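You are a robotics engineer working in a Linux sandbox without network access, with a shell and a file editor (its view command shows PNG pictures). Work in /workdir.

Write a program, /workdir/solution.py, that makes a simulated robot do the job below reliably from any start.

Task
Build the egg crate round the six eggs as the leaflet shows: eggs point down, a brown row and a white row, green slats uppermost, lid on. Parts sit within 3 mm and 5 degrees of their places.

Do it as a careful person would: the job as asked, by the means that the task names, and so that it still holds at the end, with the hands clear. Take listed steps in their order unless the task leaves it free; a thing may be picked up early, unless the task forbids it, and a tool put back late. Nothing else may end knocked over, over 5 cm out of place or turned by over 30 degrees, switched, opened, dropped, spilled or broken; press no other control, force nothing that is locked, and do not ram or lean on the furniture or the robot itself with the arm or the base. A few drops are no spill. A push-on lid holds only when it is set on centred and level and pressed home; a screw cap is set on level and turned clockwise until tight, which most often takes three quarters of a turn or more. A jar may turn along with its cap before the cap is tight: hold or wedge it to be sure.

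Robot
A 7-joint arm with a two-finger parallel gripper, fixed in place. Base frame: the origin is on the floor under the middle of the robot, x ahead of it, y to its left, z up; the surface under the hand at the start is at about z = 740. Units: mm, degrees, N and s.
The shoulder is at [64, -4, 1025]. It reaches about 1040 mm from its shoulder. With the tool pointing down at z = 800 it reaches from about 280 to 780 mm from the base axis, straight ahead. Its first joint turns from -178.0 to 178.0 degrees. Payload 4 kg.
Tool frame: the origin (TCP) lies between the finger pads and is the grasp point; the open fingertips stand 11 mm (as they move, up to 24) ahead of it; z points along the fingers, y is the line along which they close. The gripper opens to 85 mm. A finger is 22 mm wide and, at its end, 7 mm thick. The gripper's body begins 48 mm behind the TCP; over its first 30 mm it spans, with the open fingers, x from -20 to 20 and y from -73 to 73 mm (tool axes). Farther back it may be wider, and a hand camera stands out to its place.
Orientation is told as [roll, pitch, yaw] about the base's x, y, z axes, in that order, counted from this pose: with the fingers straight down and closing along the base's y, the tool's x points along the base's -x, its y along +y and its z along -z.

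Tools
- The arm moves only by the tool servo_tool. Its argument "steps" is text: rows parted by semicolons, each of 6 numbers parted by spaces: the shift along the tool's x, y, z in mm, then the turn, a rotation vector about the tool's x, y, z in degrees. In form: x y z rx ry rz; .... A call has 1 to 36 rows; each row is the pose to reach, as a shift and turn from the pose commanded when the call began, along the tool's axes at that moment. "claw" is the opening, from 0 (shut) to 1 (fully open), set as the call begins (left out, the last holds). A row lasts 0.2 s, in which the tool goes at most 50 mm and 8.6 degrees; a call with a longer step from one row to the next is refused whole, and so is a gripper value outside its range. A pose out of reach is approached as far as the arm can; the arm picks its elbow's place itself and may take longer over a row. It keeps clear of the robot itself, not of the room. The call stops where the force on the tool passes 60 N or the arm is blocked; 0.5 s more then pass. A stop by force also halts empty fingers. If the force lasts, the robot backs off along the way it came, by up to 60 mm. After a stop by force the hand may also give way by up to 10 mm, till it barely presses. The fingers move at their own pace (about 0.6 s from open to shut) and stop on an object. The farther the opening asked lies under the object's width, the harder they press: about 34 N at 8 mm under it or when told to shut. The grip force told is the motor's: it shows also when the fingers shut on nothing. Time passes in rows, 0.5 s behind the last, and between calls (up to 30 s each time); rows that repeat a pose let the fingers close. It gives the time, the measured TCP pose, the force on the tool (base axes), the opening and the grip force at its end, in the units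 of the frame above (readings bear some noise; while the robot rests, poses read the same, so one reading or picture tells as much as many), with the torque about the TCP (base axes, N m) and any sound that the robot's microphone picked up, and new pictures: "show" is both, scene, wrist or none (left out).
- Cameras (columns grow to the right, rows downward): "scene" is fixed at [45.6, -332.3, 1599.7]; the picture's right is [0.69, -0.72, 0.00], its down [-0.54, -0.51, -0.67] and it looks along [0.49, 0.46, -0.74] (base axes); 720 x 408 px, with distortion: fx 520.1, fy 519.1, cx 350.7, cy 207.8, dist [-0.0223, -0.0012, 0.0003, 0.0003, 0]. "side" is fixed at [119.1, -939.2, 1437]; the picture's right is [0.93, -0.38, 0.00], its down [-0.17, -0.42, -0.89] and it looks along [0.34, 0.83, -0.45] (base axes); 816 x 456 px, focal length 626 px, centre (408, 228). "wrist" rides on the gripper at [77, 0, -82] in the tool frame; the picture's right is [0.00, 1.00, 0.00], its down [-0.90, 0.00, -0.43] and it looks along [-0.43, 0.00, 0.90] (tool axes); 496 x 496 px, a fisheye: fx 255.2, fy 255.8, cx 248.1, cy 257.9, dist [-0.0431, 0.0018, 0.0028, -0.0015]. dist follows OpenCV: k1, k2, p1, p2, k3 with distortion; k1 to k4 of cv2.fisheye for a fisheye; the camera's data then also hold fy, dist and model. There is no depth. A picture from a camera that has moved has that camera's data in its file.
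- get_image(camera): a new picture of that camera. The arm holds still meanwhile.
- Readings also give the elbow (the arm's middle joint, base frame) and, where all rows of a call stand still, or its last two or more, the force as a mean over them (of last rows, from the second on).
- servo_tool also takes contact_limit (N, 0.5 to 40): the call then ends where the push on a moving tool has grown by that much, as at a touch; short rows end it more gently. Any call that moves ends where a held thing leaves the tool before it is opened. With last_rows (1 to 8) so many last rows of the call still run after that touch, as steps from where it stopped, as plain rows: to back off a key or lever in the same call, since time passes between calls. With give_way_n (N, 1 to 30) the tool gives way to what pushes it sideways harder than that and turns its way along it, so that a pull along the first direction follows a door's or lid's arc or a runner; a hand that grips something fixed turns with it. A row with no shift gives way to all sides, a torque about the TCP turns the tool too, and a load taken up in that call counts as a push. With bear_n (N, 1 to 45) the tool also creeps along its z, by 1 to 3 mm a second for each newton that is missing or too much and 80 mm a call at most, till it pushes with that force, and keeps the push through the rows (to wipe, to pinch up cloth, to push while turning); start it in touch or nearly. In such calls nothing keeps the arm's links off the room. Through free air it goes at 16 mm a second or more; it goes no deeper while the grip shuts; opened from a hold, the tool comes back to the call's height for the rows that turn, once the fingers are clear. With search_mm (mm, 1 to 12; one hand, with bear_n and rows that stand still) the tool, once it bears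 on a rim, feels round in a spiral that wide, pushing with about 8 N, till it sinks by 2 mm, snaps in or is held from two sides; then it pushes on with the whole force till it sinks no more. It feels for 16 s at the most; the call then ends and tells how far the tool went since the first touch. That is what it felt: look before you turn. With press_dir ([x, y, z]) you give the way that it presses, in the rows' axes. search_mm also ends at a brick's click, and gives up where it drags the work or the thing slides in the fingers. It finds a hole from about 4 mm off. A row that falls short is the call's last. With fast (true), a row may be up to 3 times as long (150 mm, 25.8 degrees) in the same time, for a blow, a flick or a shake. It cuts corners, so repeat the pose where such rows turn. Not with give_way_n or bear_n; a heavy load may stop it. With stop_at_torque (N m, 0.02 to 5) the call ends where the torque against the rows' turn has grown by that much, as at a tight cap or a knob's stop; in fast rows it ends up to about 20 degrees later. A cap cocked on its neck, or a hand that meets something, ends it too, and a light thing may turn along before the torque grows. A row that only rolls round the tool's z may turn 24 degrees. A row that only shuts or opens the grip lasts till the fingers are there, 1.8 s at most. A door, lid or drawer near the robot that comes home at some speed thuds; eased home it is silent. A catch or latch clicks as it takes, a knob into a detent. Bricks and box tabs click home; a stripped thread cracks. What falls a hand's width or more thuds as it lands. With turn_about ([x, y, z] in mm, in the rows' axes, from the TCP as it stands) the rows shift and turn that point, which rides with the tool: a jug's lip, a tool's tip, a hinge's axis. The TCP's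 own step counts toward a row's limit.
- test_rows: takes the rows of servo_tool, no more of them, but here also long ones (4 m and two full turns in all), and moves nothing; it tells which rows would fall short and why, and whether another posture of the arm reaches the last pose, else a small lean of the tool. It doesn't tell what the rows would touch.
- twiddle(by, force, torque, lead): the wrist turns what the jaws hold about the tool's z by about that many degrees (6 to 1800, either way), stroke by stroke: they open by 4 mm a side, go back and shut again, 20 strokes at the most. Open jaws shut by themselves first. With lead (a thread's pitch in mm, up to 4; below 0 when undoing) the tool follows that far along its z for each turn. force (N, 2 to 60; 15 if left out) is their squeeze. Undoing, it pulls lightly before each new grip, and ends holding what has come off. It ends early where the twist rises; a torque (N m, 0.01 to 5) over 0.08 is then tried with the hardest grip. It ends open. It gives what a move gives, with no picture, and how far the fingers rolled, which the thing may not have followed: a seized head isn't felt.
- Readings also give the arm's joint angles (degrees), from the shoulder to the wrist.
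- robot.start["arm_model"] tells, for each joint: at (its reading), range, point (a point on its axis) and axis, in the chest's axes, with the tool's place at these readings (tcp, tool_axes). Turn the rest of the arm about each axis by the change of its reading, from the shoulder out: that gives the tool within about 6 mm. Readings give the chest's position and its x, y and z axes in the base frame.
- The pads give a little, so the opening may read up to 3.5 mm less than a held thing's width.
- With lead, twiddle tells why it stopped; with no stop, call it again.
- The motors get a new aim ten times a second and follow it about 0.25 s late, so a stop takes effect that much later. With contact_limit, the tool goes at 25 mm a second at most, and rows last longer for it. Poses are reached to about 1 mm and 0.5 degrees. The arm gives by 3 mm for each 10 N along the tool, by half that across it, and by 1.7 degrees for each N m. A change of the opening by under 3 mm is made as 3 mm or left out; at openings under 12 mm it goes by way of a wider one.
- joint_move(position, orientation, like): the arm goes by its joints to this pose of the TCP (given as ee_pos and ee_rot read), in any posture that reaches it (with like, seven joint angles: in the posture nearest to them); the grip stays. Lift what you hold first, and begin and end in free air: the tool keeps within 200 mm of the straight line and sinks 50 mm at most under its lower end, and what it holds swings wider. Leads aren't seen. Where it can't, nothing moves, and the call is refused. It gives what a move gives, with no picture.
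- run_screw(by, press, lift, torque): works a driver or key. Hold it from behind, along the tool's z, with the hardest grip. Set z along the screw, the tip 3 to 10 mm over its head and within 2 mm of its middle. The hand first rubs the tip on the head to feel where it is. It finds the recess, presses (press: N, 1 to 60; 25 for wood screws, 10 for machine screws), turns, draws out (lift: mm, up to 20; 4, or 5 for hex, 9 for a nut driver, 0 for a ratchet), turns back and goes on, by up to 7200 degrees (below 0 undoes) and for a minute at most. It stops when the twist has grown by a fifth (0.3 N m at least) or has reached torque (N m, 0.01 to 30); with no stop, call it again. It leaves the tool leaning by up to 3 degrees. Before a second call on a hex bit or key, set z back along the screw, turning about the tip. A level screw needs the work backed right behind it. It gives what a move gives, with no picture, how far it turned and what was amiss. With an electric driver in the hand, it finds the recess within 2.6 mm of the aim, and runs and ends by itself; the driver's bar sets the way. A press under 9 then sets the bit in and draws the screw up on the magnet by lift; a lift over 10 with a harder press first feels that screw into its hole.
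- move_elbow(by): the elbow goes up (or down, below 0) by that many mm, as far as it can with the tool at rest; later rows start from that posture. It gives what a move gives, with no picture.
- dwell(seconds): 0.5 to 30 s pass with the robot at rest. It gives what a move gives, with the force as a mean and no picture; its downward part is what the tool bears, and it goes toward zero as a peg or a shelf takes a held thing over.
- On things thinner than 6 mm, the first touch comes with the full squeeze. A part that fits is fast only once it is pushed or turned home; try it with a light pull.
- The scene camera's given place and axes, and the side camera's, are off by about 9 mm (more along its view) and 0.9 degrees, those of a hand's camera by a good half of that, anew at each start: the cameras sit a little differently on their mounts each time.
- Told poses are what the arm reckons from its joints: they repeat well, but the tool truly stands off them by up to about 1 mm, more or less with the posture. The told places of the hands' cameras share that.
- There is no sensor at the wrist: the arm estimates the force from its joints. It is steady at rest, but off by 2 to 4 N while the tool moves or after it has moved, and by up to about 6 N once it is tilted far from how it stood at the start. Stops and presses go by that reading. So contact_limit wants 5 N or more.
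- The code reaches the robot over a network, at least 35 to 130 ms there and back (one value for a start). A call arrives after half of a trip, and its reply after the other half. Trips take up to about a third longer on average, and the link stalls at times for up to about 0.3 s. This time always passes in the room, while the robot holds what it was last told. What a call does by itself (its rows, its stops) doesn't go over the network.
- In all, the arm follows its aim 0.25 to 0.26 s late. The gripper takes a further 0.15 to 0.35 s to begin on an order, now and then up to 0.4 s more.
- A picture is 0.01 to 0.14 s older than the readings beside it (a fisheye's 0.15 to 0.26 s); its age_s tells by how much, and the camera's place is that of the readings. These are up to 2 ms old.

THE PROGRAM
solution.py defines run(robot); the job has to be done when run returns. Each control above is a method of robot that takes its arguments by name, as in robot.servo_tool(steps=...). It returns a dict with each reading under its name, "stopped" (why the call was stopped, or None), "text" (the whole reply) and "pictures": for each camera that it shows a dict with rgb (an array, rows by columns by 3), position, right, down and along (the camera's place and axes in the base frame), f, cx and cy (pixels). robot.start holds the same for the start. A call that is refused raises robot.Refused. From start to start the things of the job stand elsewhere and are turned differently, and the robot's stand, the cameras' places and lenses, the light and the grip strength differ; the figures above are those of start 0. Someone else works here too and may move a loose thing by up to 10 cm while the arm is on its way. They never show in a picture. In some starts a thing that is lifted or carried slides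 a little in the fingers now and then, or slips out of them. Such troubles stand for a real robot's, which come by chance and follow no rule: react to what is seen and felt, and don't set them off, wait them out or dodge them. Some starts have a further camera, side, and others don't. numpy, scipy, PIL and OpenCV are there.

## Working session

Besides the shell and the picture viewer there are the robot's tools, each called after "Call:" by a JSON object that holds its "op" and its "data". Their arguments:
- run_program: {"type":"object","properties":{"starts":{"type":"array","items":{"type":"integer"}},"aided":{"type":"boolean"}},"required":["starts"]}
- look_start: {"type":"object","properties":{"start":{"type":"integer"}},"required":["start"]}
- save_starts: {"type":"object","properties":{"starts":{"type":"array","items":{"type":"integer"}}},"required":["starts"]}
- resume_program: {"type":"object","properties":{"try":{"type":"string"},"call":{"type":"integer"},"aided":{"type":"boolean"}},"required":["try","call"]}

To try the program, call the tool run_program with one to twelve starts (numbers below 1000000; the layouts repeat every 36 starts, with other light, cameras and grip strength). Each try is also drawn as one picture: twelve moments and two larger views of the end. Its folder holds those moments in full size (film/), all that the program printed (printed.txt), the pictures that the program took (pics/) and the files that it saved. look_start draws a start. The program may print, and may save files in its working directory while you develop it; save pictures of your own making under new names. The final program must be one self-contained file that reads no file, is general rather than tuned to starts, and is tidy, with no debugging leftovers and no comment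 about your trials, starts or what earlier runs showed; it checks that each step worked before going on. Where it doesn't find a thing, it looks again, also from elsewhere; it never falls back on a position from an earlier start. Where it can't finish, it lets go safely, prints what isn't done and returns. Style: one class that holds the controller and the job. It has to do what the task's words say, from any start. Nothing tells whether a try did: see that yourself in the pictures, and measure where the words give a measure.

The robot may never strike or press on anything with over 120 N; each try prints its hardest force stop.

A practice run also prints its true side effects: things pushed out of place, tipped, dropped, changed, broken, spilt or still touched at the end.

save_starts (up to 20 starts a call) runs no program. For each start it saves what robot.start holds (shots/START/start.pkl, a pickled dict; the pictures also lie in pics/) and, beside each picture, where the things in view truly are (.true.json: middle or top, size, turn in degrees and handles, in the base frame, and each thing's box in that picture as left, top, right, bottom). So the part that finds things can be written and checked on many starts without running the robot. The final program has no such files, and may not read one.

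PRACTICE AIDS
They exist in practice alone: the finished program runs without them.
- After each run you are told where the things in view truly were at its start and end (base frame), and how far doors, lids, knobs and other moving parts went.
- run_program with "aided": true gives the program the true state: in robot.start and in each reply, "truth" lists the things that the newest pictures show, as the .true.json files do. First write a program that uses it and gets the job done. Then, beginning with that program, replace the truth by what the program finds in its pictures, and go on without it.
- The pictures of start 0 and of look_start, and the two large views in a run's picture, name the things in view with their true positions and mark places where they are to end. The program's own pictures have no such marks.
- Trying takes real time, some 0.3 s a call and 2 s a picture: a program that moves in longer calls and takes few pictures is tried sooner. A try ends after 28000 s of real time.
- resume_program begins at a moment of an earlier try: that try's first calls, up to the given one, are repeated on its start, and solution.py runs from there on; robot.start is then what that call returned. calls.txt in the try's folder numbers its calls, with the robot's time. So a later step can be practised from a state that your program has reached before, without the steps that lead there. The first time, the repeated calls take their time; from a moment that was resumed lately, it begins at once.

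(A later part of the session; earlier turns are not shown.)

```bash
cd /workdir; cat > tab.py <<'E'
import json,glob,pickle,sys
for i in range(int(sys.argv[1]),int(sys.argv[2])):
    th={}
    for f in glob.glob(f'shots/{i}/pics/*.true.json'):
        for t in json.load(open(f))['things']:
            th[(t['name'],tuple(t['centre']))]=t
    d=pickle.load(open(f'shots/{i}/start.pkl','rb'))
    print('==',i,d['ee_pos'],d['ee_rot'],list(d['pictures']),d['chest position'],d['joint angles'], d['pictures']['wrist']['f'],d['pictures']['wrist']['rgb'].shape)
    by={}
    for k,t in th.items(): by.setdefault(t['name'],[]).append((t['centre'],t['yaw'],t['size']))
    for n,l in by.items(): print('   ',n,[ (list(map(int,a)),int(b)) for a,b,c in l], l[0][2])
E
python3 tab.py 0 24
```

```text
== 0 [354.0, 312.5, 1045.0] [0.0, 0.0, 0.0] ['scene', 'wrist', 'side'] [0.1, -0.1, 1024.8] [41.4, 17.3, -7.1, 86.1, 2.1, 76.7, 131.4] 255.2 (496, 496, 3)
    egg crate frame [([651, 237, 786], -87)] [196.0, 140.0, 93.0]
    long slat [([541, 463, 763], -88), ([585, 464, 763], -88), ([629, 465, 763], -88), ([673, 467, 763], -88)] [165.0, 6.0, 30.0]
    short slat [([548, 38, 763], -86), ([592, 41, 763], -86), ([636, 44, 763], -86), ([680, 47, 763], -86)] [109.0, 6.0, 30.0]
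    long divider [([716, 468, 762], -88)] [166.0, 4.0, 28.0]
    cross divider [([724, 51, 762], -86), ([768, 54, 762], -86)] [110.0, 4.0, 28.0]
    brown egg [([502, -154, 776], -61), ([568, -117, 776], -61), ([635, -80, 776], -61)] [43.0, 43.0, 56.0]
    white egg [([540, -221, 776], -61)] [43.0, 43.0, 56.0]
== 1 [482.8, 32.8, 1045.9] [-0.1, 0.2, 0.3] ['scene', 'wrist', 'side'] [0.0, 0.0, 1024.9] [-35.6, 28.3, -63.3, 85.5, 25.4, 81.9, 151.8] 255.2 (496, 496, 3)
    egg crate frame [([610, 238, 786], -96)] [196.0, 140.0, 93.0]
    long slat [([575, 456, 763], -83), ([618, 461, 763], -83), ([662, 466, 763], -83), ([706, 472, 763], -83)] [165.0, 6.0, 30.0]
    short slat [([505, 52, 763], -98), ([549, 46, 763], -98), ([592, 40, 763], -98), ([636, 35, 763], -98)] [109.0, 6.0, 30.0]
    long divider [([749, 477, 762], -83)] [166.0, 4.0, 28.0]
    cross divider [([679, 29, 762], -98), ([723, 23, 762], -98)] [110.0, 4.0, 28.0]
    brown egg [([611, -119, 776], -85), ([687, -113, 776], -85), ([762, -107, 776], -85)] [43.0, 43.0, 56.0]
    white egg [([617, -195, 776], -85)] [43.0, 43.0, 56.0]
== 2 [377.5, -320.8, 997.5] [0.0, 0.0, 0.0] ['scene', 'wrist', 'side'] [-0.0, 0.1, 1024.9] [-43.6, 21.8, 2.6, 88.4, -1.0, 69.8, -133.6] 255.2 (496, 496, 3)
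    egg crate frame [([652, 232, 786], -98)] [196.0, 140.0, 93.0]
    long slat [([519, 455, 763], -85), ([563, 459, 763], -85), ([606, 463, 763], -85), ([650, 467, 763], -85)] [165.0, 6.0, 30.0]
    short slat [([540, 45, 763], -90), ([584, 45, 763], -90), ([628, 45, 763], -90), ([672, 45, 763], -90)] [109.0, 6.0, 30.0]
    long divider [([694, 471, 762], -85)] [166.0, 4.0, 28.0]
    cross divider [([716, 45, 762], -90), ([760, 45, 762], -90)] [110.0, 4.0, 28.0]
    brown egg [([675, -69, 776], -108), ([748, -92, 776], -108), ([820, -115, 776], -108)] [43.0, 43.0, 56.0]
    white egg [([652, -141, 776], -108)] [43.0, 43.0, 56.0]
== 3 [504.2, -202.6, 996.1] [0.0, 0.0, 0.0] ['scene', 'wrist', 'side'] [0.1, -0.0, 1024.6] [-1.7, 29.2, 37.1, 82.0, -17.7, 74.7, -140.0] 255.2 (496, 496, 3)
    egg crate frame [([655, 249, 786], -115)] [196.0, 140.0, 93.0]
    long slat [([478, 475, 763], -89), ([522, 476, 763], -89), ([566, 477, 763], -89), ([610, 478, 763], -89)] [165.0, 6.0, 30.0]
    short slat [([508, 43, 763], -92), ([552, 41, 763], -92), ([596, 39, 763], -92), ([640, 38, 763], -92)] [109.0, 6.0, 30.0]
    long divider [([654, 479, 762], -89)] [166.0, 4.0, 28.0]
    cross divider [([684, 36, 762], -92), ([728, 34, 762], -92)] [110.0, 4.0, 28.0]
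    brown egg [([642, -107, 776], -81), ([717, -95, 776], -81), ([792, -83, 776], -81)] [43.0, 43.0, 56.0]
    white egg [([654, -182, 776], -81)] [43.0, 43.0, 56.0]
== 4 [463.3, -284.0, 1047.0] [0.0, 0.0, 0.0] ['scene', 'wrist', 'side'] [-0.1, 0.1, 1024.7] [-19.3, 26.6, 26.6, 73.7, -11.7, 82.3, -135.1] 255.2 (496, 496, 3)
    egg crate frame [([639, 242, 786], -90)] [196.0, 140.0, 93.0]
    long slat [([486, 478, 763], -94), ([530, 475, 763], -94), ([573, 471, 763], -94), ([617, 468, 763], -94)] [165.0, 6.0, 30.0]
    short slat [([562, 24, 763], -88), ([606, 25, 763], -88), ([650, 26, 763], -88), ([694, 27, 763], -88)] [109.0, 6.0, 30.0]
    long divider [([661, 465, 762], -94)] [166.0, 4.0, 28.0]
    cross divider [([738, 29, 762], -88), ([782, 30, 762], -88)] [110.0, 4.0, 28.0]
    brown egg [([508, -141, 776], -74), ([581, -120, 776], -74), ([654, -99, 776], -74)] [43.0, 43.0, 56.0]
    white egg [([529, -214, 776], -74)] [43.0, 43.0, 56.0]
== 5 [505.1, -116.5, 1013.4] [0.0, -0.1, -0.1] ['scene', 'wrist', 'side'] [-0.0, -0.1, 1024.9] [14.1, 25.7, 44.2, 86.0, -18.2, 75.6, -148.3] 255.2 (496, 496, 3)
    egg crate frame [([606, 230, 786], -97)] [196.0, 140.0, 93.0]
    long slat [([490, 474, 763], -89), ([534, 475, 763], -89), ([578, 476, 763], -89), ([622, 477, 763], -89)] [165.0, 6.0, 30.0]
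    short slat [([540, 45, 763], -90), ([584, 45, 763], -90), ([628, 45, 763], -90), ([672, 45, 763], -90)] [109.0, 6.0, 30.0]
    long divider [([666, 478, 762], -89)] [166.0, 4.0, 28.0]
    cross divider [([716, 45, 762], -90), ([760, 45, 762], -90)] [110.0, 4.0, 28.0]
    brown egg [([452, -68, 776], -105), ([525, -88, 776], -105), ([598, -107, 776], -105)] [43.0, 43.0, 56.0]
    white egg [([432, -141, 776], -105)] [43.0, 43.0, 56.0]
== 6 [475.5, 263.0, 1030.7] [0.0, 0.0, -0.1] ['scene', 'wrist', 'side'] [0.0, -0.1, 1024.6] [22.2, 27.0, -16.4, 75.2, 7.5, 78.9, 141.6] 255.2 (496, 496, 3)
    egg crate frame [([665, 231, 786], -99)] [196.0, 140.0, 93.0]
    long slat [([434, 455, 763], -85), ([478, 459, 763], -85), ([521, 463, 763], -85), ([565, 466, 763], -85)] [165.0, 6.0, 30.0]
    short slat [([500, 22, 763], -86), ([544, 26, 763], -86), ([588, 29, 763], -86), ([632, 32, 763], -86)] [109.0, 6.0, 30.0]
    long divider [([609, 470, 762], -85)] [166.0, 4.0, 28.0]
    cross divider [([676, 36, 762], -86), ([720, 39, 762], -86)] [110.0, 4.0, 28.0]
    brown egg [([555, -137, 776], -81), ([630, -125, 776], -81), ([705, -112, 776], -81)] [43.0, 43.0, 56.0]
    white egg [([567, -212, 776], -81)] [43.0, 43.0, 56.0]
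== 7 [460.4, -193.6, 1080.5] [0.0, 0.0, 0.0] ['scene', 'wrist', 'side'] [-0.1, -0.0, 1025.0] [4.3, 21.3, 45.5, 79.2, -15.1, 85.7, -139.7] 255.2 (496, 496, 3)
    egg crate frame [([651, 241, 786], -101)] [196.0, 140.0, 93.0]
    long slat [([535, 463, 763], -86), ([579, 466, 763], -86), ([623, 469, 763], -86), ([667, 472, 763], -86)] [165.0, 6.0, 30.0]
    short slat [([540, 45, 763], -90), ([584, 45, 763], -90), ([628, 45, 763], -90), ([672, 45, 763], -90)] [109.0, 6.0, 30.0]
    long divider [([710, 475, 762], -86)] [166.0, 4.0, 28.0]
    cross divider [([716, 45, 762], -90), ([760, 45, 762], -90)] [110.0, 4.0, 28.0]
    brown egg [([535, -68, 776], -88), ([611, -66, 776], -88), ([687, -63, 776], -88)] [43.0, 43.0, 56.0]
    white egg [([538, -144, 776], -88)] [43.0, 43.0, 56.0]
== 8 [460.1, -14.2, 1090.2] [0.0, -0.2, -0.1] ['scene', 'wrist', 'side'] [-0.1, -0.2, 1024.7] [125.7, -43.3, 77.7, 86.4, 43.2, 100.8, 137.7] 255.2 (496, 496, 3)
    egg crate frame [([616, 228, 786], -83)] [196.0, 140.0, 93.0]
    long slat [([527, 468, 763], -92), ([571, 466, 763], -92), ([615, 464, 763], -92), ([659, 462, 763], -92)] [165.0, 6.0, 30.0]
    short slat [([465, 18, 763], -89), ([509, 18, 763], -89), ([553, 19, 763], -89), ([597, 20, 763], -89)] [109.0, 6.0, 30.0]
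    long divider [([703, 460, 762], -92)] [166.0, 4.0, 28.0]
    cross divider [([641, 20, 762], -89), ([685, 21, 762], -89)] [110.0, 4.0, 28.0]
    brown egg [([670, -110, 776], -88), ([746, -107, 776], -88), ([822, -104, 776], -88)] [43.0, 43.0, 56.0]
    white egg [([673, -186, 776], -88)] [43.0, 43.0, 56.0]
== 9 [480.2, 254.2, 988.8] [0.0, 0.0, -0.1] ['scene', 'wrist', 'side'] [0.0, 0.1, 1024.8] [13.7, 30.3, -28.5, 80.5, 14.6, 72.8, 136.8] 255.2 (496, 496, 3)
    egg crate frame [([631, 241, 786], -86)] [196.0, 140.0, 93.0]
    long slat [([503, 485, 763], -94), ([547, 482, 763], -94), ([591, 479, 763], -94), ([635, 476, 763], -94)] [165.0, 6.0, 30.0]
    short slat [([529, 48, 763], -89), ([573, 49, 763], -89), ([617, 50, 763], -89), ([661, 50, 763], -89)] [109.0, 6.0, 30.0]
    long divider [([679, 473, 762], -94)] [166.0, 4.0, 28.0]
    cross divider [([705, 51, 762], -89), ([749, 52, 762], -89)] [110.0, 4.0, 28.0]
    brown egg [([508, -146, 776], -61), ([575, -109, 776], -61), ([641, -72, 776], -61)] [43.0, 43.0, 56.0]
    white egg [([546, -213, 776], -61)] [43.0, 43.0, 56.0]
== 10 [436.6, -144.0, 1082.3] [0.0, 0.0, -0.1] ['scene', 'wrist', 'side'] [0.1, 0.1, 1024.8] [-2.2, 12.8, 24.4, 86.1, -5.3, 82.3, -153.3] 255.2 (496, 496, 3)
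    egg crate frame [([616, 247, 786], -81)] [196.0, 140.0, 93.0]
    long slat [([506, 466, 763], -88), ([550, 467, 763], -88), ([594, 469, 763], -88), ([638, 470, 763], -88)] [165.0, 6.0, 30.0]
    short slat [([478, 28, 763], -98), ([522, 22, 763], -98), ([566, 16, 763], -98), ([609, 10, 763], -98)] [109.0, 6.0, 30.0]
    long divider [([682, 472, 762], -88)] [166.0, 4.0, 28.0]
    cross divider [([653, 4, 762], -98), ([696, -1, 762], -98)] [110.0, 4.0, 28.0]
    brown egg [([585, -111, 776], -96), ([661, -119, 776], -96), ([736, -127, 776], -96)] [43.0, 43.0, 56.0]
    white egg [([577, -186, 776], -96)] [43.0, 43.0, 56.0]
== 11 [449.6, 305.7, 1048.7] [0.1, -0.1, -0.1] ['scene', 'wrist', 'side'] [0.2, -0.0, 1024.8] [33.0, 26.2, -8.3, 72.2, 3.7, 81.7, 139.0] 255.2 (496, 496, 3)
    egg crate frame [([648, 235, 786], -103)] [196.0, 140.0, 93.0]
    long slat [([543, 461, 763], -85), ([586, 465, 763], -85), ([630, 469, 763], -85), ([674, 473, 763], -85)] [165.0, 6.0, 30.0]
    short slat [([540, 45, 763], -90), ([584, 45, 763], -90), ([628, 45, 763], -90), ([672, 45, 763], -90)] [109.0, 6.0, 30.0]
    long divider [([718, 477, 762], -85)] [166.0, 4.0, 28.0]
    cross divider [([716, 45, 762], -90), ([760, 45, 762], -90)] [110.0, 4.0, 28.0]
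    brown egg [([445, -126, 776], -68), ([515, -98, 776], -68), ([586, -70, 776], -68)] [43.0, 43.0, 56.0]
    white egg [([473, -197, 776], -68)] [43.0, 43.0, 56.0]
== 12 [460.4, -206.9, 1070.1] [0.0, 0.0, 0.0] ['scene', 'wrist', 'side'] [-0.1, -0.2, 1024.8] [0.4, 21.9, 42.2, 79.6, -14.6, 84.1, -138.8] 255.2 (496, 496, 3)
    egg crate frame [([631, 231, 786], -83)] [196.0, 140.0, 93.0]
    long slat [([593, 451, 763], -85), ([637, 455, 763], -85), ([681, 460, 763], -85), ([725, 464, 763], -85)] [165.0, 6.0, 30.0]
    short slat [([494, 9, 763], -85), ([538, 13, 763], -85), ([582, 17, 763], -85), ([625, 21, 763], -85)] [109.0, 6.0, 30.0]
    long divider [([769, 468, 762], -85)] [166.0, 4.0, 28.0]
    cross divider [([669, 25, 762], -85), ([713, 29, 762], -85)] [110.0, 4.0, 28.0]
    brown egg [([545, -115, 776], -92), ([621, -117, 776], -92), ([697, -120, 776], -92)] [43.0, 43.0, 56.0]
    white egg [([542, -191, 776], -92)] [43.0, 43.0, 56.0]
== 13 [455.5, -296.0, 1048.8] [0.0, 0.0, -0.1] ['scene', 'wrist', 'side'] [0.1, -0.2, 1024.8] [-22.2, 26.5, 24.5, 73.2, -10.8, 82.5, -134.2] 255.2 (496, 496, 3)
    egg crate frame [([619, 241, 786], -89)] [196.0, 140.0, 93.0]
    long slat [([536, 472, 763], -87), ([580, 474, 763], -87), ([624, 476, 763], -87), ([668, 479, 763], -87)] [165.0, 6.0, 30.0]
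    short slat [([545, 59, 763], -90), ([589, 59, 763], -90), ([633, 59, 763], -90), ([677, 60, 763], -90)] [109.0, 6.0, 30.0]
    long divider [([712, 481, 762], -87)] [166.0, 4.0, 28.0]
    cross divider [([721, 60, 762], -90), ([765, 60, 762], -90)] [110.0, 4.0, 28.0]
    brown egg [([625, -85, 776], -110), ([697, -111, 776], -110), ([768, -136, 776], -110)] [43.0, 43.0, 56.0]
    white egg [([599, -156, 776], -110)] [43.0, 43.0, 56.0]
== 14 [346.1, -302.5, 1072.9] [0.0, 0.0, 0.0] ['scene', 'wrist', 'side'] [0.2, 0.2, 1024.8] [-46.5, 14.6, 0.4, 84.5, -0.1, 80.9, -133.1] 255.2 (496, 496, 3)
    egg crate frame [([605, 233, 786], -88)] [196.0, 140.0, 93.0]
    long slat [([534, 480, 763], -99), ([577, 474, 763], -99), ([621, 467, 763], -99), ([664, 461, 763], -99)] [165.0, 6.0, 30.0]
    short slat [([526, 45, 763], -90), ([570, 45, 763], -90), ([614, 45, 763], -90), ([658, 44, 763], -90)] [109.0, 6.0, 30.0]
    long divider [([708, 454, 762], -99)] [166.0, 4.0, 28.0]
    cross divider [([702, 44, 762], -90), ([746, 44, 762], -90)] [110.0, 4.0, 28.0]
    brown egg [([588, -86, 776], -127), ([649, -131, 776], -127), ([710, -177, 776], -127)] [43.0, 43.0, 56.0]
    white egg [([542, -146, 776], -127)] [43.0, 43.0, 56.0]
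== 15 [303.8, 323.4, 1072.2] [-0.1, -0.1, -0.1] ['scene', 'wrist', 'side'] [0.1, 0.1, 1025.0] [52.4, 13.1, -0.6, 86.6, 0.3, 80.4, 126.9] 255.2 (496, 496, 3)
    egg crate frame [([658, 253, 786], -100)] [196.0, 140.0, 93.0]
    long slat [([521, 469, 763], -85), ([564, 473, 763], -85), ([608, 477, 763], -85), ([652, 481, 763], -85)] [165.0, 6.0, 30.0]
    short slat [([529, 45, 763], -85), ([573, 48, 763], -85), ([617, 52, 763], -85), ([660, 55, 763], -85)] [109.0, 6.0, 30.0]
    long divider [([696, 485, 762], -85)] [166.0, 4.0, 28.0]
    cross divider [([704, 59, 762], -85), ([748, 62, 762], -85)] [110.0, 4.0, 28.0]
    brown egg [([632, -101, 776], -78), ([706, -86, 776], -78), ([780, -70, 776], -78)] [43.0, 43.0, 56.0]
    white egg [([647, -175, 776], -78)] [43.0, 43.0, 56.0]
== 16 [323.1, 308.0, 1060.7] [0.0, 0.0, 0.0] ['scene', 'wrist', 'side'] [-0.0, 0.0, 1025.0] [46.8, 13.5, -3.3, 88.3, 0.8, 78.3, 129.9] 255.2 (496, 496, 3)
    egg crate frame [([672, 224, 786], -87)] [196.0, 140.0, 93.0]
    long slat [([568, 451, 763], -86), ([612, 454, 763], -86), ([656, 457, 763], -86), ([700, 460, 763], -86)] [165.0, 6.0, 30.0]
    short slat [([514, 19, 763], -85), ([558, 23, 763], -85), ([602, 27, 763], -85), ([646, 31, 763], -85)] [109.0, 6.0, 30.0]
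    long divider [([744, 463, 762], -86)] [166.0, 4.0, 28.0]
    cross divider [([689, 35, 762], -85), ([733, 39, 762], -85)] [110.0, 4.0, 28.0]
    brown egg [([467, -135, 776], -78), ([542, -120, 776], -78), ([616, -105, 776], -78)] [43.0, 43.0, 56.0]
    white egg [([483, -210, 776], -78)] [43.0, 43.0, 56.0]
== 17 [425.7, 187.6, 1011.3] [-0.1, -0.1, 0.0] ['scene', 'wrist', 'side'] [-0.1, 0.1, 1024.9] [-4.2, 21.4, -43.6, 93.1, 15.5, 71.7, 137.6] 255.2 (496, 496, 3)
    egg crate frame [([622, 238, 786], -75)] [196.0, 140.0, 93.0]
    long slat [([604, 463, 763], -87), ([648, 465, 763], -87), ([692, 467, 763], -87), ([736, 469, 763], -87)] [165.0, 6.0, 30.0]
    short slat [([540, 45, 763], -90), ([584, 45, 763], -90), ([628, 45, 763], -90), ([672, 45, 763], -90)] [109.0, 6.0, 30.0]
    long divider [([780, 472, 762], -87)] [166.0, 4.0, 28.0]
    cross divider [([716, 45, 762], -90), ([760, 45, 762], -90)] [110.0, 4.0, 28.0]
    brown egg [([479, -69, 776], -109), ([551, -94, 776], -109), ([623, -118, 776], -109)] [43.0, 43.0, 56.0]
    white egg [([455, -141, 776], -109)] [43.0, 43.0, 56.0]
== 18 [310.7, 338.7, 1039.6] [0.0, 0.0, 0.0] ['scene', 'wrist', 'side'] [0.0, -0.1, 1024.8] [52.0, 16.3, -1.8, 88.4, 0.5, 75.3, 126.2] 255.2 (496, 496, 3)
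    egg crate frame [([625, 229, 786], -95)] [196.0, 140.0, 93.0]
    long slat [([442, 456, 763], -92), ([486, 454, 763], -92), ([530, 453, 763], -92), ([574, 452, 763], -92)] [165.0, 6.0, 30.0]
    short slat [([540, 45, 763], -90), ([584, 45, 763], -90), ([628, 45, 763], -90), ([672, 45, 763], -90)] [109.0, 6.0, 30.0]
    long divider [([618, 450, 762], -92)] [166.0, 4.0, 28.0]
    cross divider [([716, 45, 762], -90), ([760, 45, 762], -90)] [110.0, 4.0, 28.0]
    brown egg [([507, -103, 776], -81), ([582, -91, 776], -81), ([657, -78, 776], -81)] [43.0, 43.0, 56.0]
    white egg [([519, -178, 776], -81)] [43.0, 43.0, 56.0]
== 19 [305.1, 308.4, 1003.3] [0.1, 0.0, 0.0] ['scene', 'wrist', 'side'] [-0.1, -0.0, 1024.7] [46.4, 14.4, -6.3, 98.1, 1.7, 67.5, 126.9] 255.2 (496, 496, 3)
    egg crate frame [([684, 233, 786], -85)] [196.0, 140.0, 93.0]
    long slat [([541, 465, 763], -93), ([585, 462, 763], -93), ([629, 460, 763], -93), ([672, 458, 763], -93)] [165.0, 6.0, 30.0]
    short slat [([522, 44, 763], -90), ([566, 44, 763], -90), ([610, 44, 763], -90), ([654, 44, 763], -90)] [109.0, 6.0, 30.0]
    long divider [([716, 456, 762], -93)] [166.0, 4.0, 28.0]
    cross divider [([698, 43, 762], -90), ([742, 43, 762], -90)] [110.0, 4.0, 28.0]
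    brown egg [([619, -84, 776], -119), ([686, -121, 776], -119), ([752, -158, 776], -119)] [43.0, 43.0, 56.0]
    white egg [([582, -150, 776], -119)] [43.0, 43.0, 56.0]
== 20 [473.0, 225.2, 1002.8] [0.1, -0.1, 0.0] ['scene', 'wrist', 'side'] [0.0, -0.1, 1024.7] [8.1, 27.5, -31.9, 83.2, 14.7, 73.5, 138.7] 255.2 (496, 496, 3)
    egg crate frame [([634, 238, 786], -102)] [196.0, 140.0, 93.0]
    long slat [([569, 460, 763], -89), ([613, 461, 763], -89), ([657, 461, 763], -89), ([701, 462, 763], -89)] [165.0, 6.0, 30.0]
    short slat [([540, 45, 763], -90), ([584, 45, 763], -90), ([628, 45, 763], -90), ([672, 45, 763], -90)] [109.0, 6.0, 30.0]
    long divider [([745, 462, 762], -89)] [166.0, 4.0, 28.0]
    cross divider [([716, 45, 762], -90), ([760, 45, 762], -90)] [110.0, 4.0, 28.0]
    brown egg [([540, -76, 776], -109), ([611, -101, 776], -109), ([683, -126, 776], -109)] [43.0, 43.0, 56.0]
    white egg [([514, -147, 776], -109)] [43.0, 43.0, 56.0]
== 21 [361.9, 283.5, 1024.8] [0.0, 0.0, -0.2] ['scene', 'wrist', 'side'] [0.1, 0.1, 1024.9] [38.0, 16.1, -6.6, 91.7, 1.9, 72.4, 134.9] 255.2 (496, 496, 3)
    egg crate frame [([679, 241, 786], -78)] [196.0, 140.0, 93.0]
    long slat [([487, 478, 763], -94), ([531, 475, 763], -94), ([575, 472, 763], -94), ([619, 469, 763], -94)] [165.0, 6.0, 30.0]
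    short slat [([547, 41, 763], -87), ([591, 43, 763], -87), ([635, 45, 763], -87), ([679, 47, 763], -87)] [109.0, 6.0, 30.0]
    long divider [([663, 466, 762], -94)] [166.0, 4.0, 28.0]
    cross divider [([723, 49, 762], -87), ([767, 51, 762], -87)] [110.0, 4.0, 28.0]
    brown egg [([561, -67, 776], -96), ([636, -76, 776], -96), ([712, -84, 776], -96)] [43.0, 43.0, 56.0]
    white egg [([552, -143, 776], -96)] [43.0, 43.0, 56.0]
== 22 [487.3, -75.5, 999.1] [-0.1, 0.0, 0.0] ['scene', 'wrist', 'side'] [-0.1, 0.2, 1024.8] [37.7, 37.7, 81.9, 93.3, -37.6, 82.4, -132.2] 255.2 (496, 496, 3)
    egg crate frame [([686, 249, 786], -80)] [196.0, 140.0, 93.0]
    long slat [([564, 466, 763], -86), ([607, 469, 763], -86), ([651, 472, 763], -86), ([695, 475, 763], -86)] [165.0, 6.0, 30.0]
    short slat [([469, 35, 763], -93), ([513, 32, 763], -93), ([557, 30, 763], -93), ([601, 27, 763], -93)] [109.0, 6.0, 30.0]
    long divider [([739, 478, 762], -86)] [166.0, 4.0, 28.0]
    cross divider [([645, 25, 762], -93), ([689, 23, 762], -93)] [110.0, 4.0, 28.0]
    brown egg [([537, -136, 776], -84), ([613, -128, 776], -84), ([689, -119, 776], -84)] [43.0, 43.0, 56.0]
    white egg [([546, -211, 776], -84)] [43.0, 43.0, 56.0]
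== 23 [443.9, -119.6, 1091.4] [0.0, 0.0, -0.1] ['scene', 'wrist', 'side'] [-0.2, 0.1, 1024.7] [-2.5, 12.3, 19.3, 84.6, -4.1, 83.8, -158.2] 255.2 (496, 496, 3)
    egg crate frame [([615, 228, 786], -95)] [196.0, 140.0, 93.0]
    long slat [([543, 477, 763], -88), ([587, 478, 763], -88), ([631, 479, 763], -88), ([675, 481, 763], -88)] [165.0, 6.0, 30.0]
    short slat [([535, 42, 763], -89), ([579, 43, 763], -89), ([623, 44, 763], -89), ([667, 45, 763], -89)] [109.0, 6.0, 30.0]
    long divider [([719, 482, 762], -88)] [166.0, 4.0, 28.0]
    cross divider [([711, 46, 762], -89), ([755, 46, 762], -89)] [110.0, 4.0, 28.0]
    brown egg [([541, -176, 776], -54), ([603, -131, 776], -54), ([664, -86, 776], -54)] [43.0, 43.0, 56.0]
    white egg [([586, -237, 776], -54)] [43.0, 43.0, 56.0]
```

```bash
cd /workdir; cat > base.py <<'E'
import numpy as np, pickle, cv2
from scipy.spatial.transform import Rotation as Rot
R0=np.diag([-1.,1,-1])
def rot(rpy): return Rot.from_euler('xyz',rpy,degrees=True).as_matrix()@R0
class B:
    def __init__(s,robot):
        s.r=robot; s.last=robot.start; s.log=[]
        s.p=np.array(s.last['ee_pos']); s.R=rot(s.last['ee_rot'])
    def sync(s):
        s.p=np.array(s.last['ee_pos']); s.R=rot(s.last['ee_rot'])
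    def go(s,p,rpy=None,step=40,hold=1,**kw):
        p=np.array(p,float); R=s.R if rpy is None else rot(rpy)
        d=s.R.T@(p-s.p); w=Rot.from_matrix(s.R.T@R).as_rotvec(degrees=True)
        n=int(max(1,np.ceil(np.linalg.norm(d)/step),np.ceil(np.linalg.norm(w)/8)))
        rows=[np.r_[d,w]*(i+1)/n for i in range(n)]+[np.r_[d,w]]*hold
        s.last=s.r.servo_tool(steps='; '.join(' '.join(f'{v:.3f}' for v in r) for r in rows),**kw)
        s.p,s.R=p,R
        l=s.last
        print('go',np.round(p,1),rpy,'->',l['time_s'],l['ee_pos'],l['ee_rot'],'F',l['ft_force'],'w',l['grip_width'],l['grasp_force'],l['stopped'],l['joint angles'])
        if l['stopped']: s.sync()
        return l
    def snap(s,name,cam='wrist'):
        l=s.r.get_image(camera=cam)
        pic=l['pictures'][cam]
        s.log.append(dict(name=name,pic=pic,ee_pos=s.last['ee_pos'],ee_rot=s.last['ee_rot'],grip=s.last['grip_width'],truth=l.get('truth')))
        return pic
    def save(s):
        pickle.dump(s.log,open('log.pkl','wb'))
E
cat base.py > solution.py; cat >> solution.py <<'E'
def run(robot):
    b=B(robot)
    print(robot.start.keys())
    b.go([560,237,1000],[0,0,0]); b.snap('over')
    l=robot.get_image(camera='wrist'); print(l.keys(), l['text'])
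    b.go([650,237,960],[0,-20,0]); b.snap('leaf')
    b.go([720,237,940],[0,-25,0]); b.snap('leaf2')
    b.go([720,170,940],[0,-25,0]); b.snap('leaf3')
    b.go([720,300,940],[0,-25,0]); b.snap('leaf4')
    b.go([650,237,900],[0,0,0]); b.snap('frame')
    b.go([650,237,860],[0,0,0]); b.snap('frame2')
    b.go([600,237,860],[0,0,0]); b.snap('frame3')
    b.go([620,465,860],[0,0,0]); b.snap('long')
    b.go([720,465,815],[0,0,0]); b.snap('long2')
    b.go([570,465,815],[0,0,0]); b.snap('long3')
    b.go([570,465,900],[0,0,0])
    b.go([570,660,900],[0,0,0]); b.snap('lid')
    b.go([570,465,900],[0,0,0])
    b.go([650,45,900],[0,0,0]); b.snap('short')
    b.go([745,45,815],[0,0,0]); b.snap('short2')
    b.go([650,45,900],[0,0,0])
    b.go([590,-150,880],[0,0,0]); b.snap('eggs')
    b.save()
E
```

```text
(no output)
```

Call:
{"op": "run_program", "data": {"starts": [0], "aided": true}}

```text
start 0: the program ran to its end; ended at 32 s after 34 calls; force stops 0; side effects: none; picture: runs/003_start0/film.png
truly, at the start (base frame, mm): egg crate frame middle [651.0, 237.0, 786.0], turned -87.0 degrees; long slat middle [541.0, 463.0, 763.0], turned -88.0 degrees; short slat middle [548.0, 38.0, 763.0], turned -86.0 degrees; long slat middle [585.0, 464.0, 763.0], turned -88.0 degrees; short slat middle [592.0, 41.0, 763.0], turned -86.0 degrees; long slat middle [629.0, 465.0, 763.0], turned -88.0 degrees; short slat middle [636.0, 44.0, 763.0], turned -86.0 degrees; long slat middle [673.0, 467.0, 763.0], turned -88.0 degrees; short slat middle [680.0, 47.0, 763.0], turned -86.0 degrees; long divider middle [716.0, 468.0, 762.0], turned -88.0 degrees; cross divider middle [724.0, 51.0, 762.0], turned -86.0 degrees; cross divider middle [768.0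, 54.0, 762.0], turned -86.0 degrees; brown egg middle [502.0, -154.0, 776.0], turned -61.0 degrees; brown egg middle [568.0, -117.0, 776.0], turned -61.0 degrees; brown egg middle [635.0, -80.0, 776.0], turned -61.0 degrees; white egg middle [540.0, -221.0, 776.0], turned -61.0 degrees
truly, at the end (base frame, mm): egg crate frame middle [651.0, 237.0, 786.0], turned -87.0 degrees; long slat middle [541.0, 463.0, 763.0], turned -88.0 degrees; short slat middle [548.0, 38.0, 763.0], turned -86.0 degrees; long slat middle [585.0, 464.0, 763.0], turned -88.0 degrees; short slat middle [592.0, 41.0, 763.0], turned -86.0 degrees; long slat middle [629.0, 465.0, 763.0], turned -88.0 degrees; short slat middle [636.0, 44.0, 763.0], turned -86.0 degrees; long slat middle [673.0, 467.0, 763.0], turned -88.0 degrees; short slat middle [680.0, 47.0, 763.0], turned -86.0 degrees; long divider middle [716.0, 468.0, 762.0], turned -88.0 degrees; cross divider middle [724.0, 51.0, 762.0], turned -86.0 degrees; cross divider middle [768.0, 54.0, 762.0], turned -86.0 degrees; brown egg middle [502.0, -154.0, 776.0], turned -61.0 degrees; brown egg middle [568.0, -117.0, 776.0], turned -61.0 degrees; brown egg middle [635.0, -80.0, 776.0], turned -61.0 degrees; white egg middle [540.0, -221.0, 776.0], turned -61.0 degrees
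25, 0] -> 4.6 [720.4, 237.1, 939.3] [-0.1, -24.9, 0.2] F [-0.5, -0.3, -0.3] w 85.2 0.0 None [25.3, 42.9, 2.6, 68.1, 11.0, 46.5, 150.4]
go [720. 170. 940.] [0, -25, 0] -> 5.8 [719.9, 170.3, 939.8] [0.0, -25.0, 0.2] F [0.0, 0.6, -0.1] w 85.2 0.0 None [17.7, 39.7, 0.1, 74.3, 10.8, 42.5, 156.1]
go [720. 300. 940.] [0, -25, 0] -> 7.5 [719.8, 300.2, 939.5] [-0.1, -25.0, 0.2] F [0.3, -0.5, -0.5] w 85.2 0.1 None [31.0, 46.9, 3.4, 60.1, 12.0, 51.6, 145.3]
go [650. 237. 900.] [0, 0, 0] -> 9.1 [649.5, 237.9, 899.6] [-0.1, 0.0, 0.2] F [-0.8, -0.9, -1.1] w 85.2 0.0 None [20.1, 52.1, -4.6, 51.8, 3.8, 76.3, 156.4]
go [650. 237. 860.] [0, 0, 0] -> 10.1 [649.5, 236.8, 859.2] [-0.2, 0.1, 0.2] F [0.0, -1.0, -1.0] w 85.2 0.1 None [20.5, 53.9, -3.2, 55.6, 2.9, 70.7, 156.9]
go [600. 237. 860.] [0, 0, 0] -> 11.3 [599.0, 237.5, 860.4] [-0.2, -0.1, 0.2] F [-1.9, -0.6, -1.1] w 85.2 0.0 None [21.7, 47.3, -4.0, 69.4, 3.4, 63.4, 154.2]
go [620. 465. 860.] [0, 0, 0] -> 14.2 [617.5, 458.5, 859.3] [0.1, -0.2, 0.2] F [-1.4, -0.1, 0.5] w 85.2 0.0 None [39.4, 77.7, -0.6, 2.3, 0.7, 99.8, 140.8]
go [720. 465. 815.] [0, 0, 0] -> 15.4 [621.3, 457.3, 857.2] [0.3, -0.4, 0.2] F [-0.5, 0.6, -0.9] w 85.2 0.0 None [39.1, 78.4, -0.6, 1.1, 0.6, 100.0, 141.1]
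go [570. 465. 815.] [0, 0, 0] -> 17.7 [470.7, 457.5, 856.6] [0.2, -0.4, 0.2] F [-1.3, -0.4, 0.4] w 85.2 0.0 None [47.3, 50.6, -1.7, 63.1, 1.6, 65.9, 131.2]
go [570. 465. 900.] [0, 0, 0] -> 19.1 [470.6, 456.5, 941.9] [0.2, -0.3, 0.2] F [-0.8, -0.4, -0.6] w 85.2 0.1 None [46.8, 46.4, -2.8, 55.4, 2.1, 77.9, 131.0]
go [570. 660. 900.] [0, 0, 0] -> 21.2 [469.5, 573.1, 941.2] [0.6, -0.7, 0.0] F [-0.4, -0.6, -0.1] w 85.2 0.0 None [54.4, 70.6, -1.1, 3.6, 1.3, 104.9, 125.6]
go [570. 465. 900.] [0, 0, 0] -> 23.8 [469.5, 376.5, 939.5] [0.7, -0.7, -0.1] F [-0.4, -0.2, -0.1] w 85.2 0.1 None [40.9, 37.6, -2.9, 72.7, 1.8, 68.7, 136.2]
go [650.  45. 900.] [0, 0, 0] -> 26.7 [549.8, -43.1, 935.9] [0.7, -0.7, 0.0] F [0.3, -0.6, -0.9] w 85.2 0.0 None [-23.1, 32.9, -28.1, 86.8, 15.8, 63.6, 171.9]
go [745.  45. 815.] [0, 0, 0] -> 28.3 [646.1, -40.9, 851.3] [0.6, -0.6, 0.0] F [-1.0, 0.2, 0.0] w 85.2 0.0 None [-18.2, 50.5, -28.1, 70.8, 23.2, 63.6, 168.8]
go [650.  45. 900.] [0, 0, 0] -> 29.9 [549.5, -42.3, 935.5] [0.6, -0.8, 0.0] F [-0.8, -0.2, -0.4] w 85.2 0.1 None [-27.7, 34.8, -36.4, 86.8, 21.3, 64.7, 167.3]
go [ 590. -150.  880.] [0, 0, 0] -> 31.9 [490.3, -237.6, 913.1] [0.7, -0.7, 0.0] F [-1.0, -0.1, 1.2] w 85.2 0.1 None [-64.5, 49.0, -66.3, 87.8, 45.4, 73.1, 172.3]
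```

```bash
cd /workdir; ls runs/003_start0 runs/003_start0/*/ | head -80; head -c 2500 runs/003_start0/printed.txt; cat runs/003_start0/calls.txt | head -8; cat > mont.py <<'E'
import sys,pickle,cv2,numpy as np
def mont(ims,cols,out,scale=1):
    ims=[cv2.resize(i,None,fx=scale,fy=scale,interpolation=cv2.INTER_CUBIC) for i in ims]
    h=max(i.shape[0] for i in ims); w=max(i.shape[1] for i in ims)
    ims=[cv2.copyMakeBorder(i,0,h-i.shape[0],0,w-i.shape[1],cv2.BORDER_CONSTANT) for i in ims]
    while len(ims)%cols: ims.append(np.zeros_like(ims[0]))
    cv2.imwrite(out,np.vstack([np.hstack(ims[r:r+cols]) for r in range(0,len(ims),cols)]))
E
python3 -c "
from mont import *
L=pickle.load(open('runs/003_start0/log.pkl','rb'))
ims=[l['pic']['rgb'][::-1,::-1,::-1] for l in L]
mont(ims[:9],3,'v/a.png'); mont(ims[9:],3,'v/b.png')
"
```

```text
runs/003_start0:
calls.txt
film
film.png
log.pkl
pics
printed.txt
solution.py

runs/003_start0/film/:
00_0s.png
01_6s.png
02_6s.png
03_11s.png
04_11s.png
05_18s.png
06_18s.png
07_24s.png
08_24s.png
09_30s.png
10_30s.png
11_32s.png

runs/003_start0/pics/:
000_scene.json
000_scene.png
000_side.json
000_side.png
000_wrist.json
000_wrist.png
002_wrist.json
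002_wrist.png
003_wrist.json
003_wrist.png
005_wrist.json
005_wrist.png
007_wrist.json
007_wrist.png
010_wrist.json
010_wrist.png
012_wrist.json
012_wrist.png
014_wrist.json
014_wrist.png
016_wrist.json
016_wrist.png
019_wrist.json
019_wrist.png
021_wrist.json
021_wrist.png
023_wrist.json
023_wrist.png
026_wrist.json
026_wrist.png
029_wrist.json
029_wrist.png
033_wrist.json
033_wrist.png
035_wrist.json
035_wrist.png
039_wrist.json
039_wrist.png
dict_keys(['stopped', 'text', 'time_s', 'ee_pos', 'ee_rot', 'ft_force', 'torque', 'grip_width', 'grasp_force', 'joint angles', 'elbow', 'chest position', 'chest axes', 'truth', 'pictures', 'arm_model'])
go [ 560.  237. 1000.] [0, 0, 0] -> 1.9 [560.3, 237.0, 999.3] [0.0, 0.1, 0.0] F [-0.5, -0.2, 0.0] w 85.2 0.1 None [23.6, 35.7, -3.0, 65.0, 1.7, 79.4, 153.7]
dict_keys(['stopped', 'text', 'taken', 'truth', 'pictures']) taken
go [650. 237. 960.] [0, -20, 0] -> 3.4 [649.5, 237.3, 960.1] [0.1, -20.0, 0.0] F [-2.1, -0.7, -1.2] w 85.2 0.1 None [26.1, 35.8, 0.4, 75.7, 10.7, 50.9, 148.7]
go [720. 237. 940.] [0, -25, 0] -> 4.6 [720.4, 237.1, 939.3] [-0.1, -24.9, 0.2] F [-0.5, -0.3, -0.3] w 85.2 0.0 None [25.3, 42.9, 2.6, 68.1, 11.0, 46.5, 150.4]
go [720. 170. 940.] [0, -25, 0] -> 5.8 [719.9, 170.3, 939.8] [0.0, -25.0, 0.2] F [0.0, 0.6, -0.1] w 85.2 0.0 None [17.7, 39.7, 0.1, 74.3, 10.8, 42.5, 156.1]
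go [720. 300. 940.] [0, -25, 0] -> 7.5 [719.8, 300.2, 939.5] [-0.1, -25.0, 0.2] F [0.3, -0.5, -0.5] w 85.2 0.1 None [31.0, 46.9, 3.4, 60.1, 12.0, 51.6, 145.3]
go [650. 237. 900.] [0, 0, 0] -> 9.1 [649.5, 237.9, 899.6] [-0.1, 0.0, 0.2] F [-0.8, -0.9, -1.1] w 85.2 0.0 None [20.1, 52.1, -4.6, 51.8, 3.8, 76.3, 156.4]
go [650. 237. 860.] [0, 0, 0] -> 10.1 [649.5, 236.8, 859.2] [-0.2, 0.1, 0.2] F [0.0, -1.0, -1.0] w 85.2 0.1 None [20.5, 53.9, -3.2, 55.6, 2.9, 70.7, 156.9]
go [600. 237. 860.] [0, 0, 0] -> 11.3 [599.0, 237.5, 860.4] [-0.2, -0.1, 0.2] F [-1.9, -0.6, -1.1] w 85.2 0.0 None [21.7, 47.3, -4.0, 69.4, 3.4, 63.4, 154.2]
go [620. 465. 860.] [0, 0, 0] -> 14.2 [617.5, 458.5, 859.3] [0.1, -0.2, 0.2] F [-1.4, -0.1, 0.5] w 85.2 0.0 None [39.4, 77.7, -0.6, 2.3, 0.7, 99.8, 140.8]
go [720. 465. 815.] [0, 0, 0] -> 15.4 [621.3, 457.3, 857.2] [0.3, -0.4, 0.2] F [-0.5, 0.6, -0.9] w 85.2 0.0 None [39.1, 78.4, -0.6, 1.1, 0.6, 100.0, 141.1]
go [570. 465. 815.] [0, 0, 0] -> 17.7 [470.7, 457.5, 856.6] [0.2, -0.4, 0.2] F [-1.3, -0.4, 0.4] w 85.2 0.0 None [47.3, 50.6, -1.7, 63.1, 1.6, 65.9, 131.2]
go [570. 465. 900.] [0, 0, 0] -> 19.1 [470.6, 456.5, 941.9] [0.2, -0.3, 0.2] F [-0.8, -0.4, -0.6] w 85.2 0.1 None [46.8, 46.4, -2.8, 55.4, 2.1, 77.9, 131.0]
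go [570. 660. 900.] [0, 0, 0] -> 21.2 [469.5, 573.1, 941.2] [0.6, -0.7, 0.0] F [-0.4, -0.6, -0.1] w 85.2 0.0 None [54.4, 70.6, -1.1, 3.6, 1.3, 104.9, 125.6]
go [570. 465. 900.] [0, 0, 0] -> 23.8 [469.5, 376.5, 939.5] [0.7, -0.7, -0.1] F [-0.4, -0.2, -0.1] w 85.2 0.1 None [40.9, 37.6, -2.9, 72.7, 1.8, 68.7, 136.2]
go [650.  45. 900.] [0, 0, 0]1 1.9 s servo_tool
2 2.0 s get_image
3 2.0 s get_image
4 3.4 s servo_tool
5 3.4 s get_image
6 4.6 s servo_tool
7 4.6 s get_image
8 5.8 s servo_tool
```

View /workdir/v/a.png

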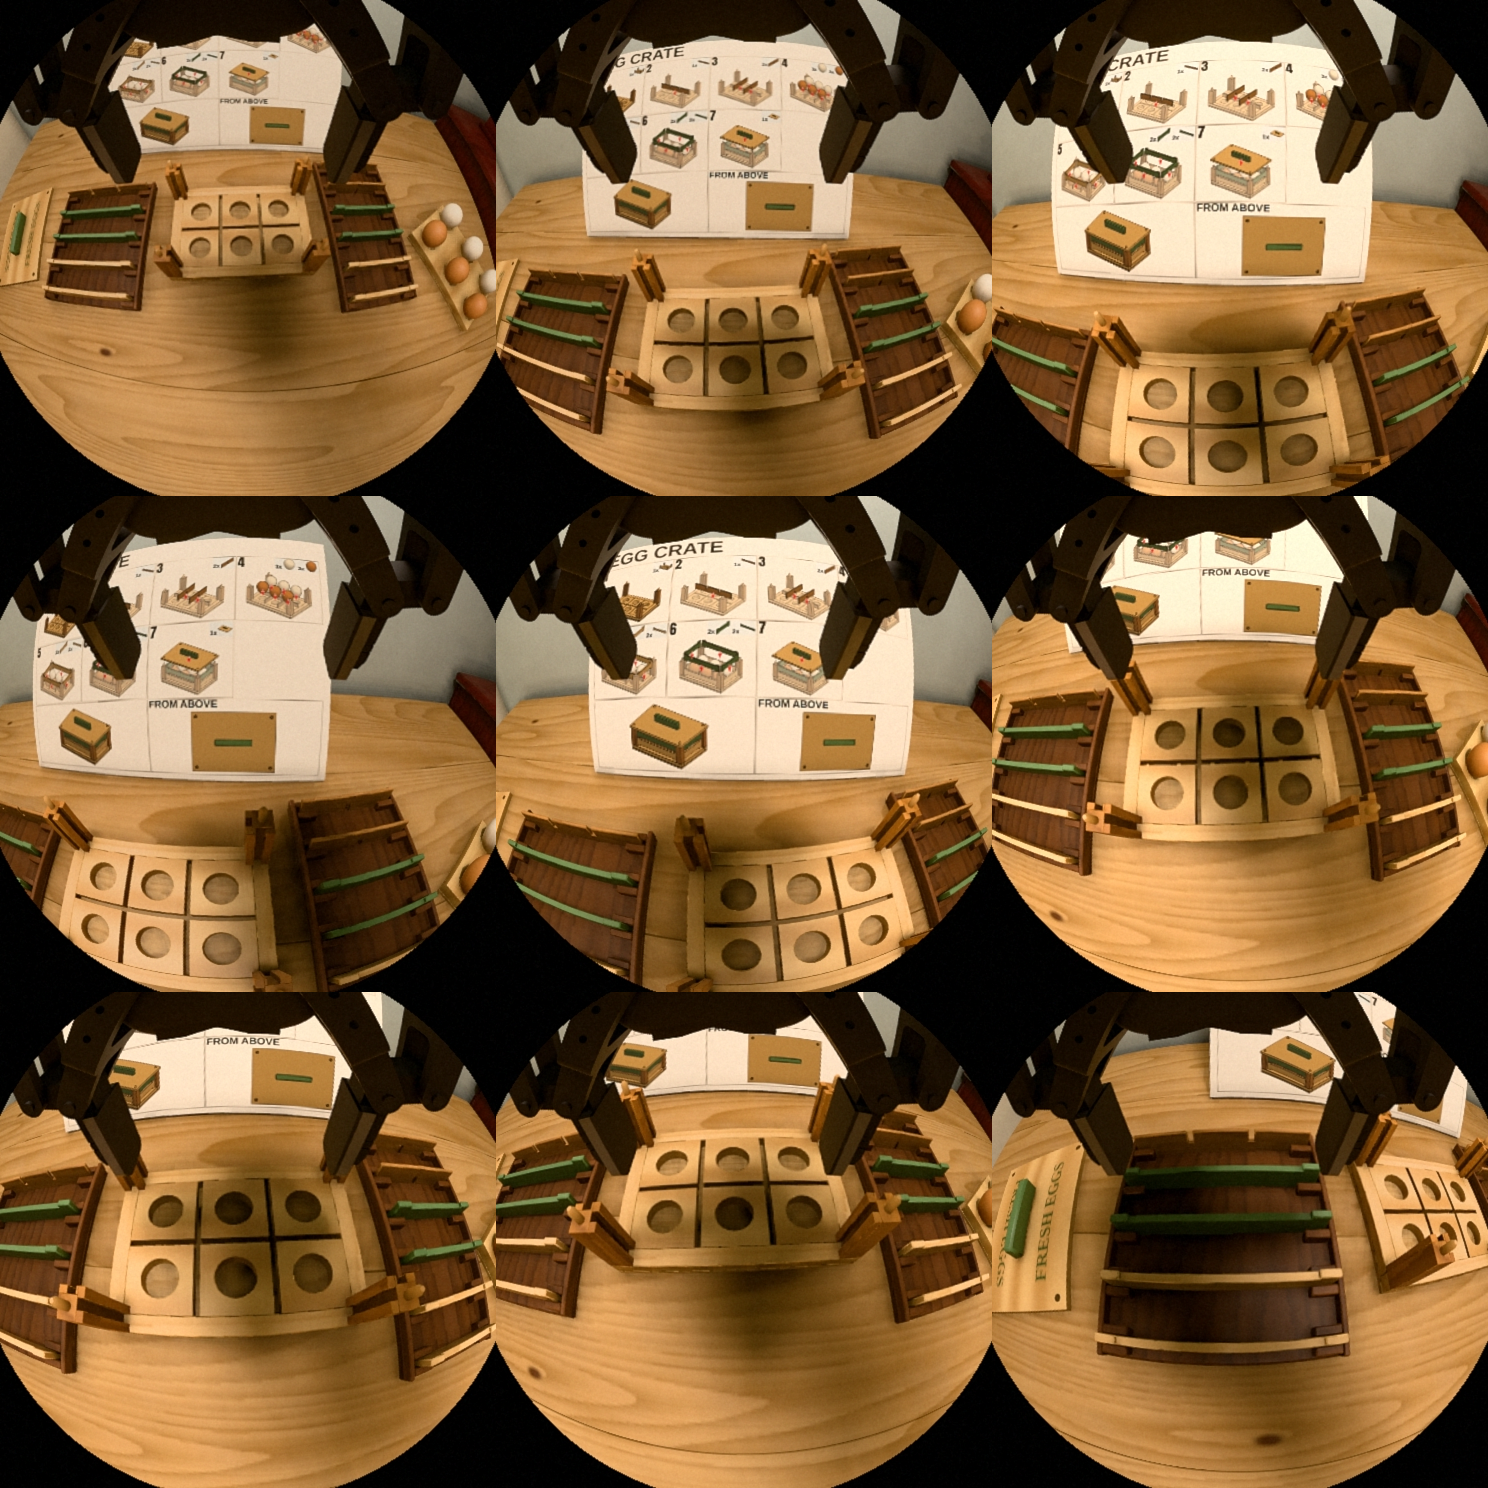

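```bash
cd /workdir; python3 -c "
from mont import *
L=pickle.load(open('runs/003_start0/log.pkl','rb'))
ims=[l['pic']['rgb'][::-1,::-1,::-1] for l in L]
mont([ims[3][40:290,30:340],ims[4][40:290,90:420]],1,'v/a.png',3.6)
mont([ims[6][140:400,20:480],ims[7][70:320,40:480]],1,'v/c.png',3)
"
```

```text
(no output)
```

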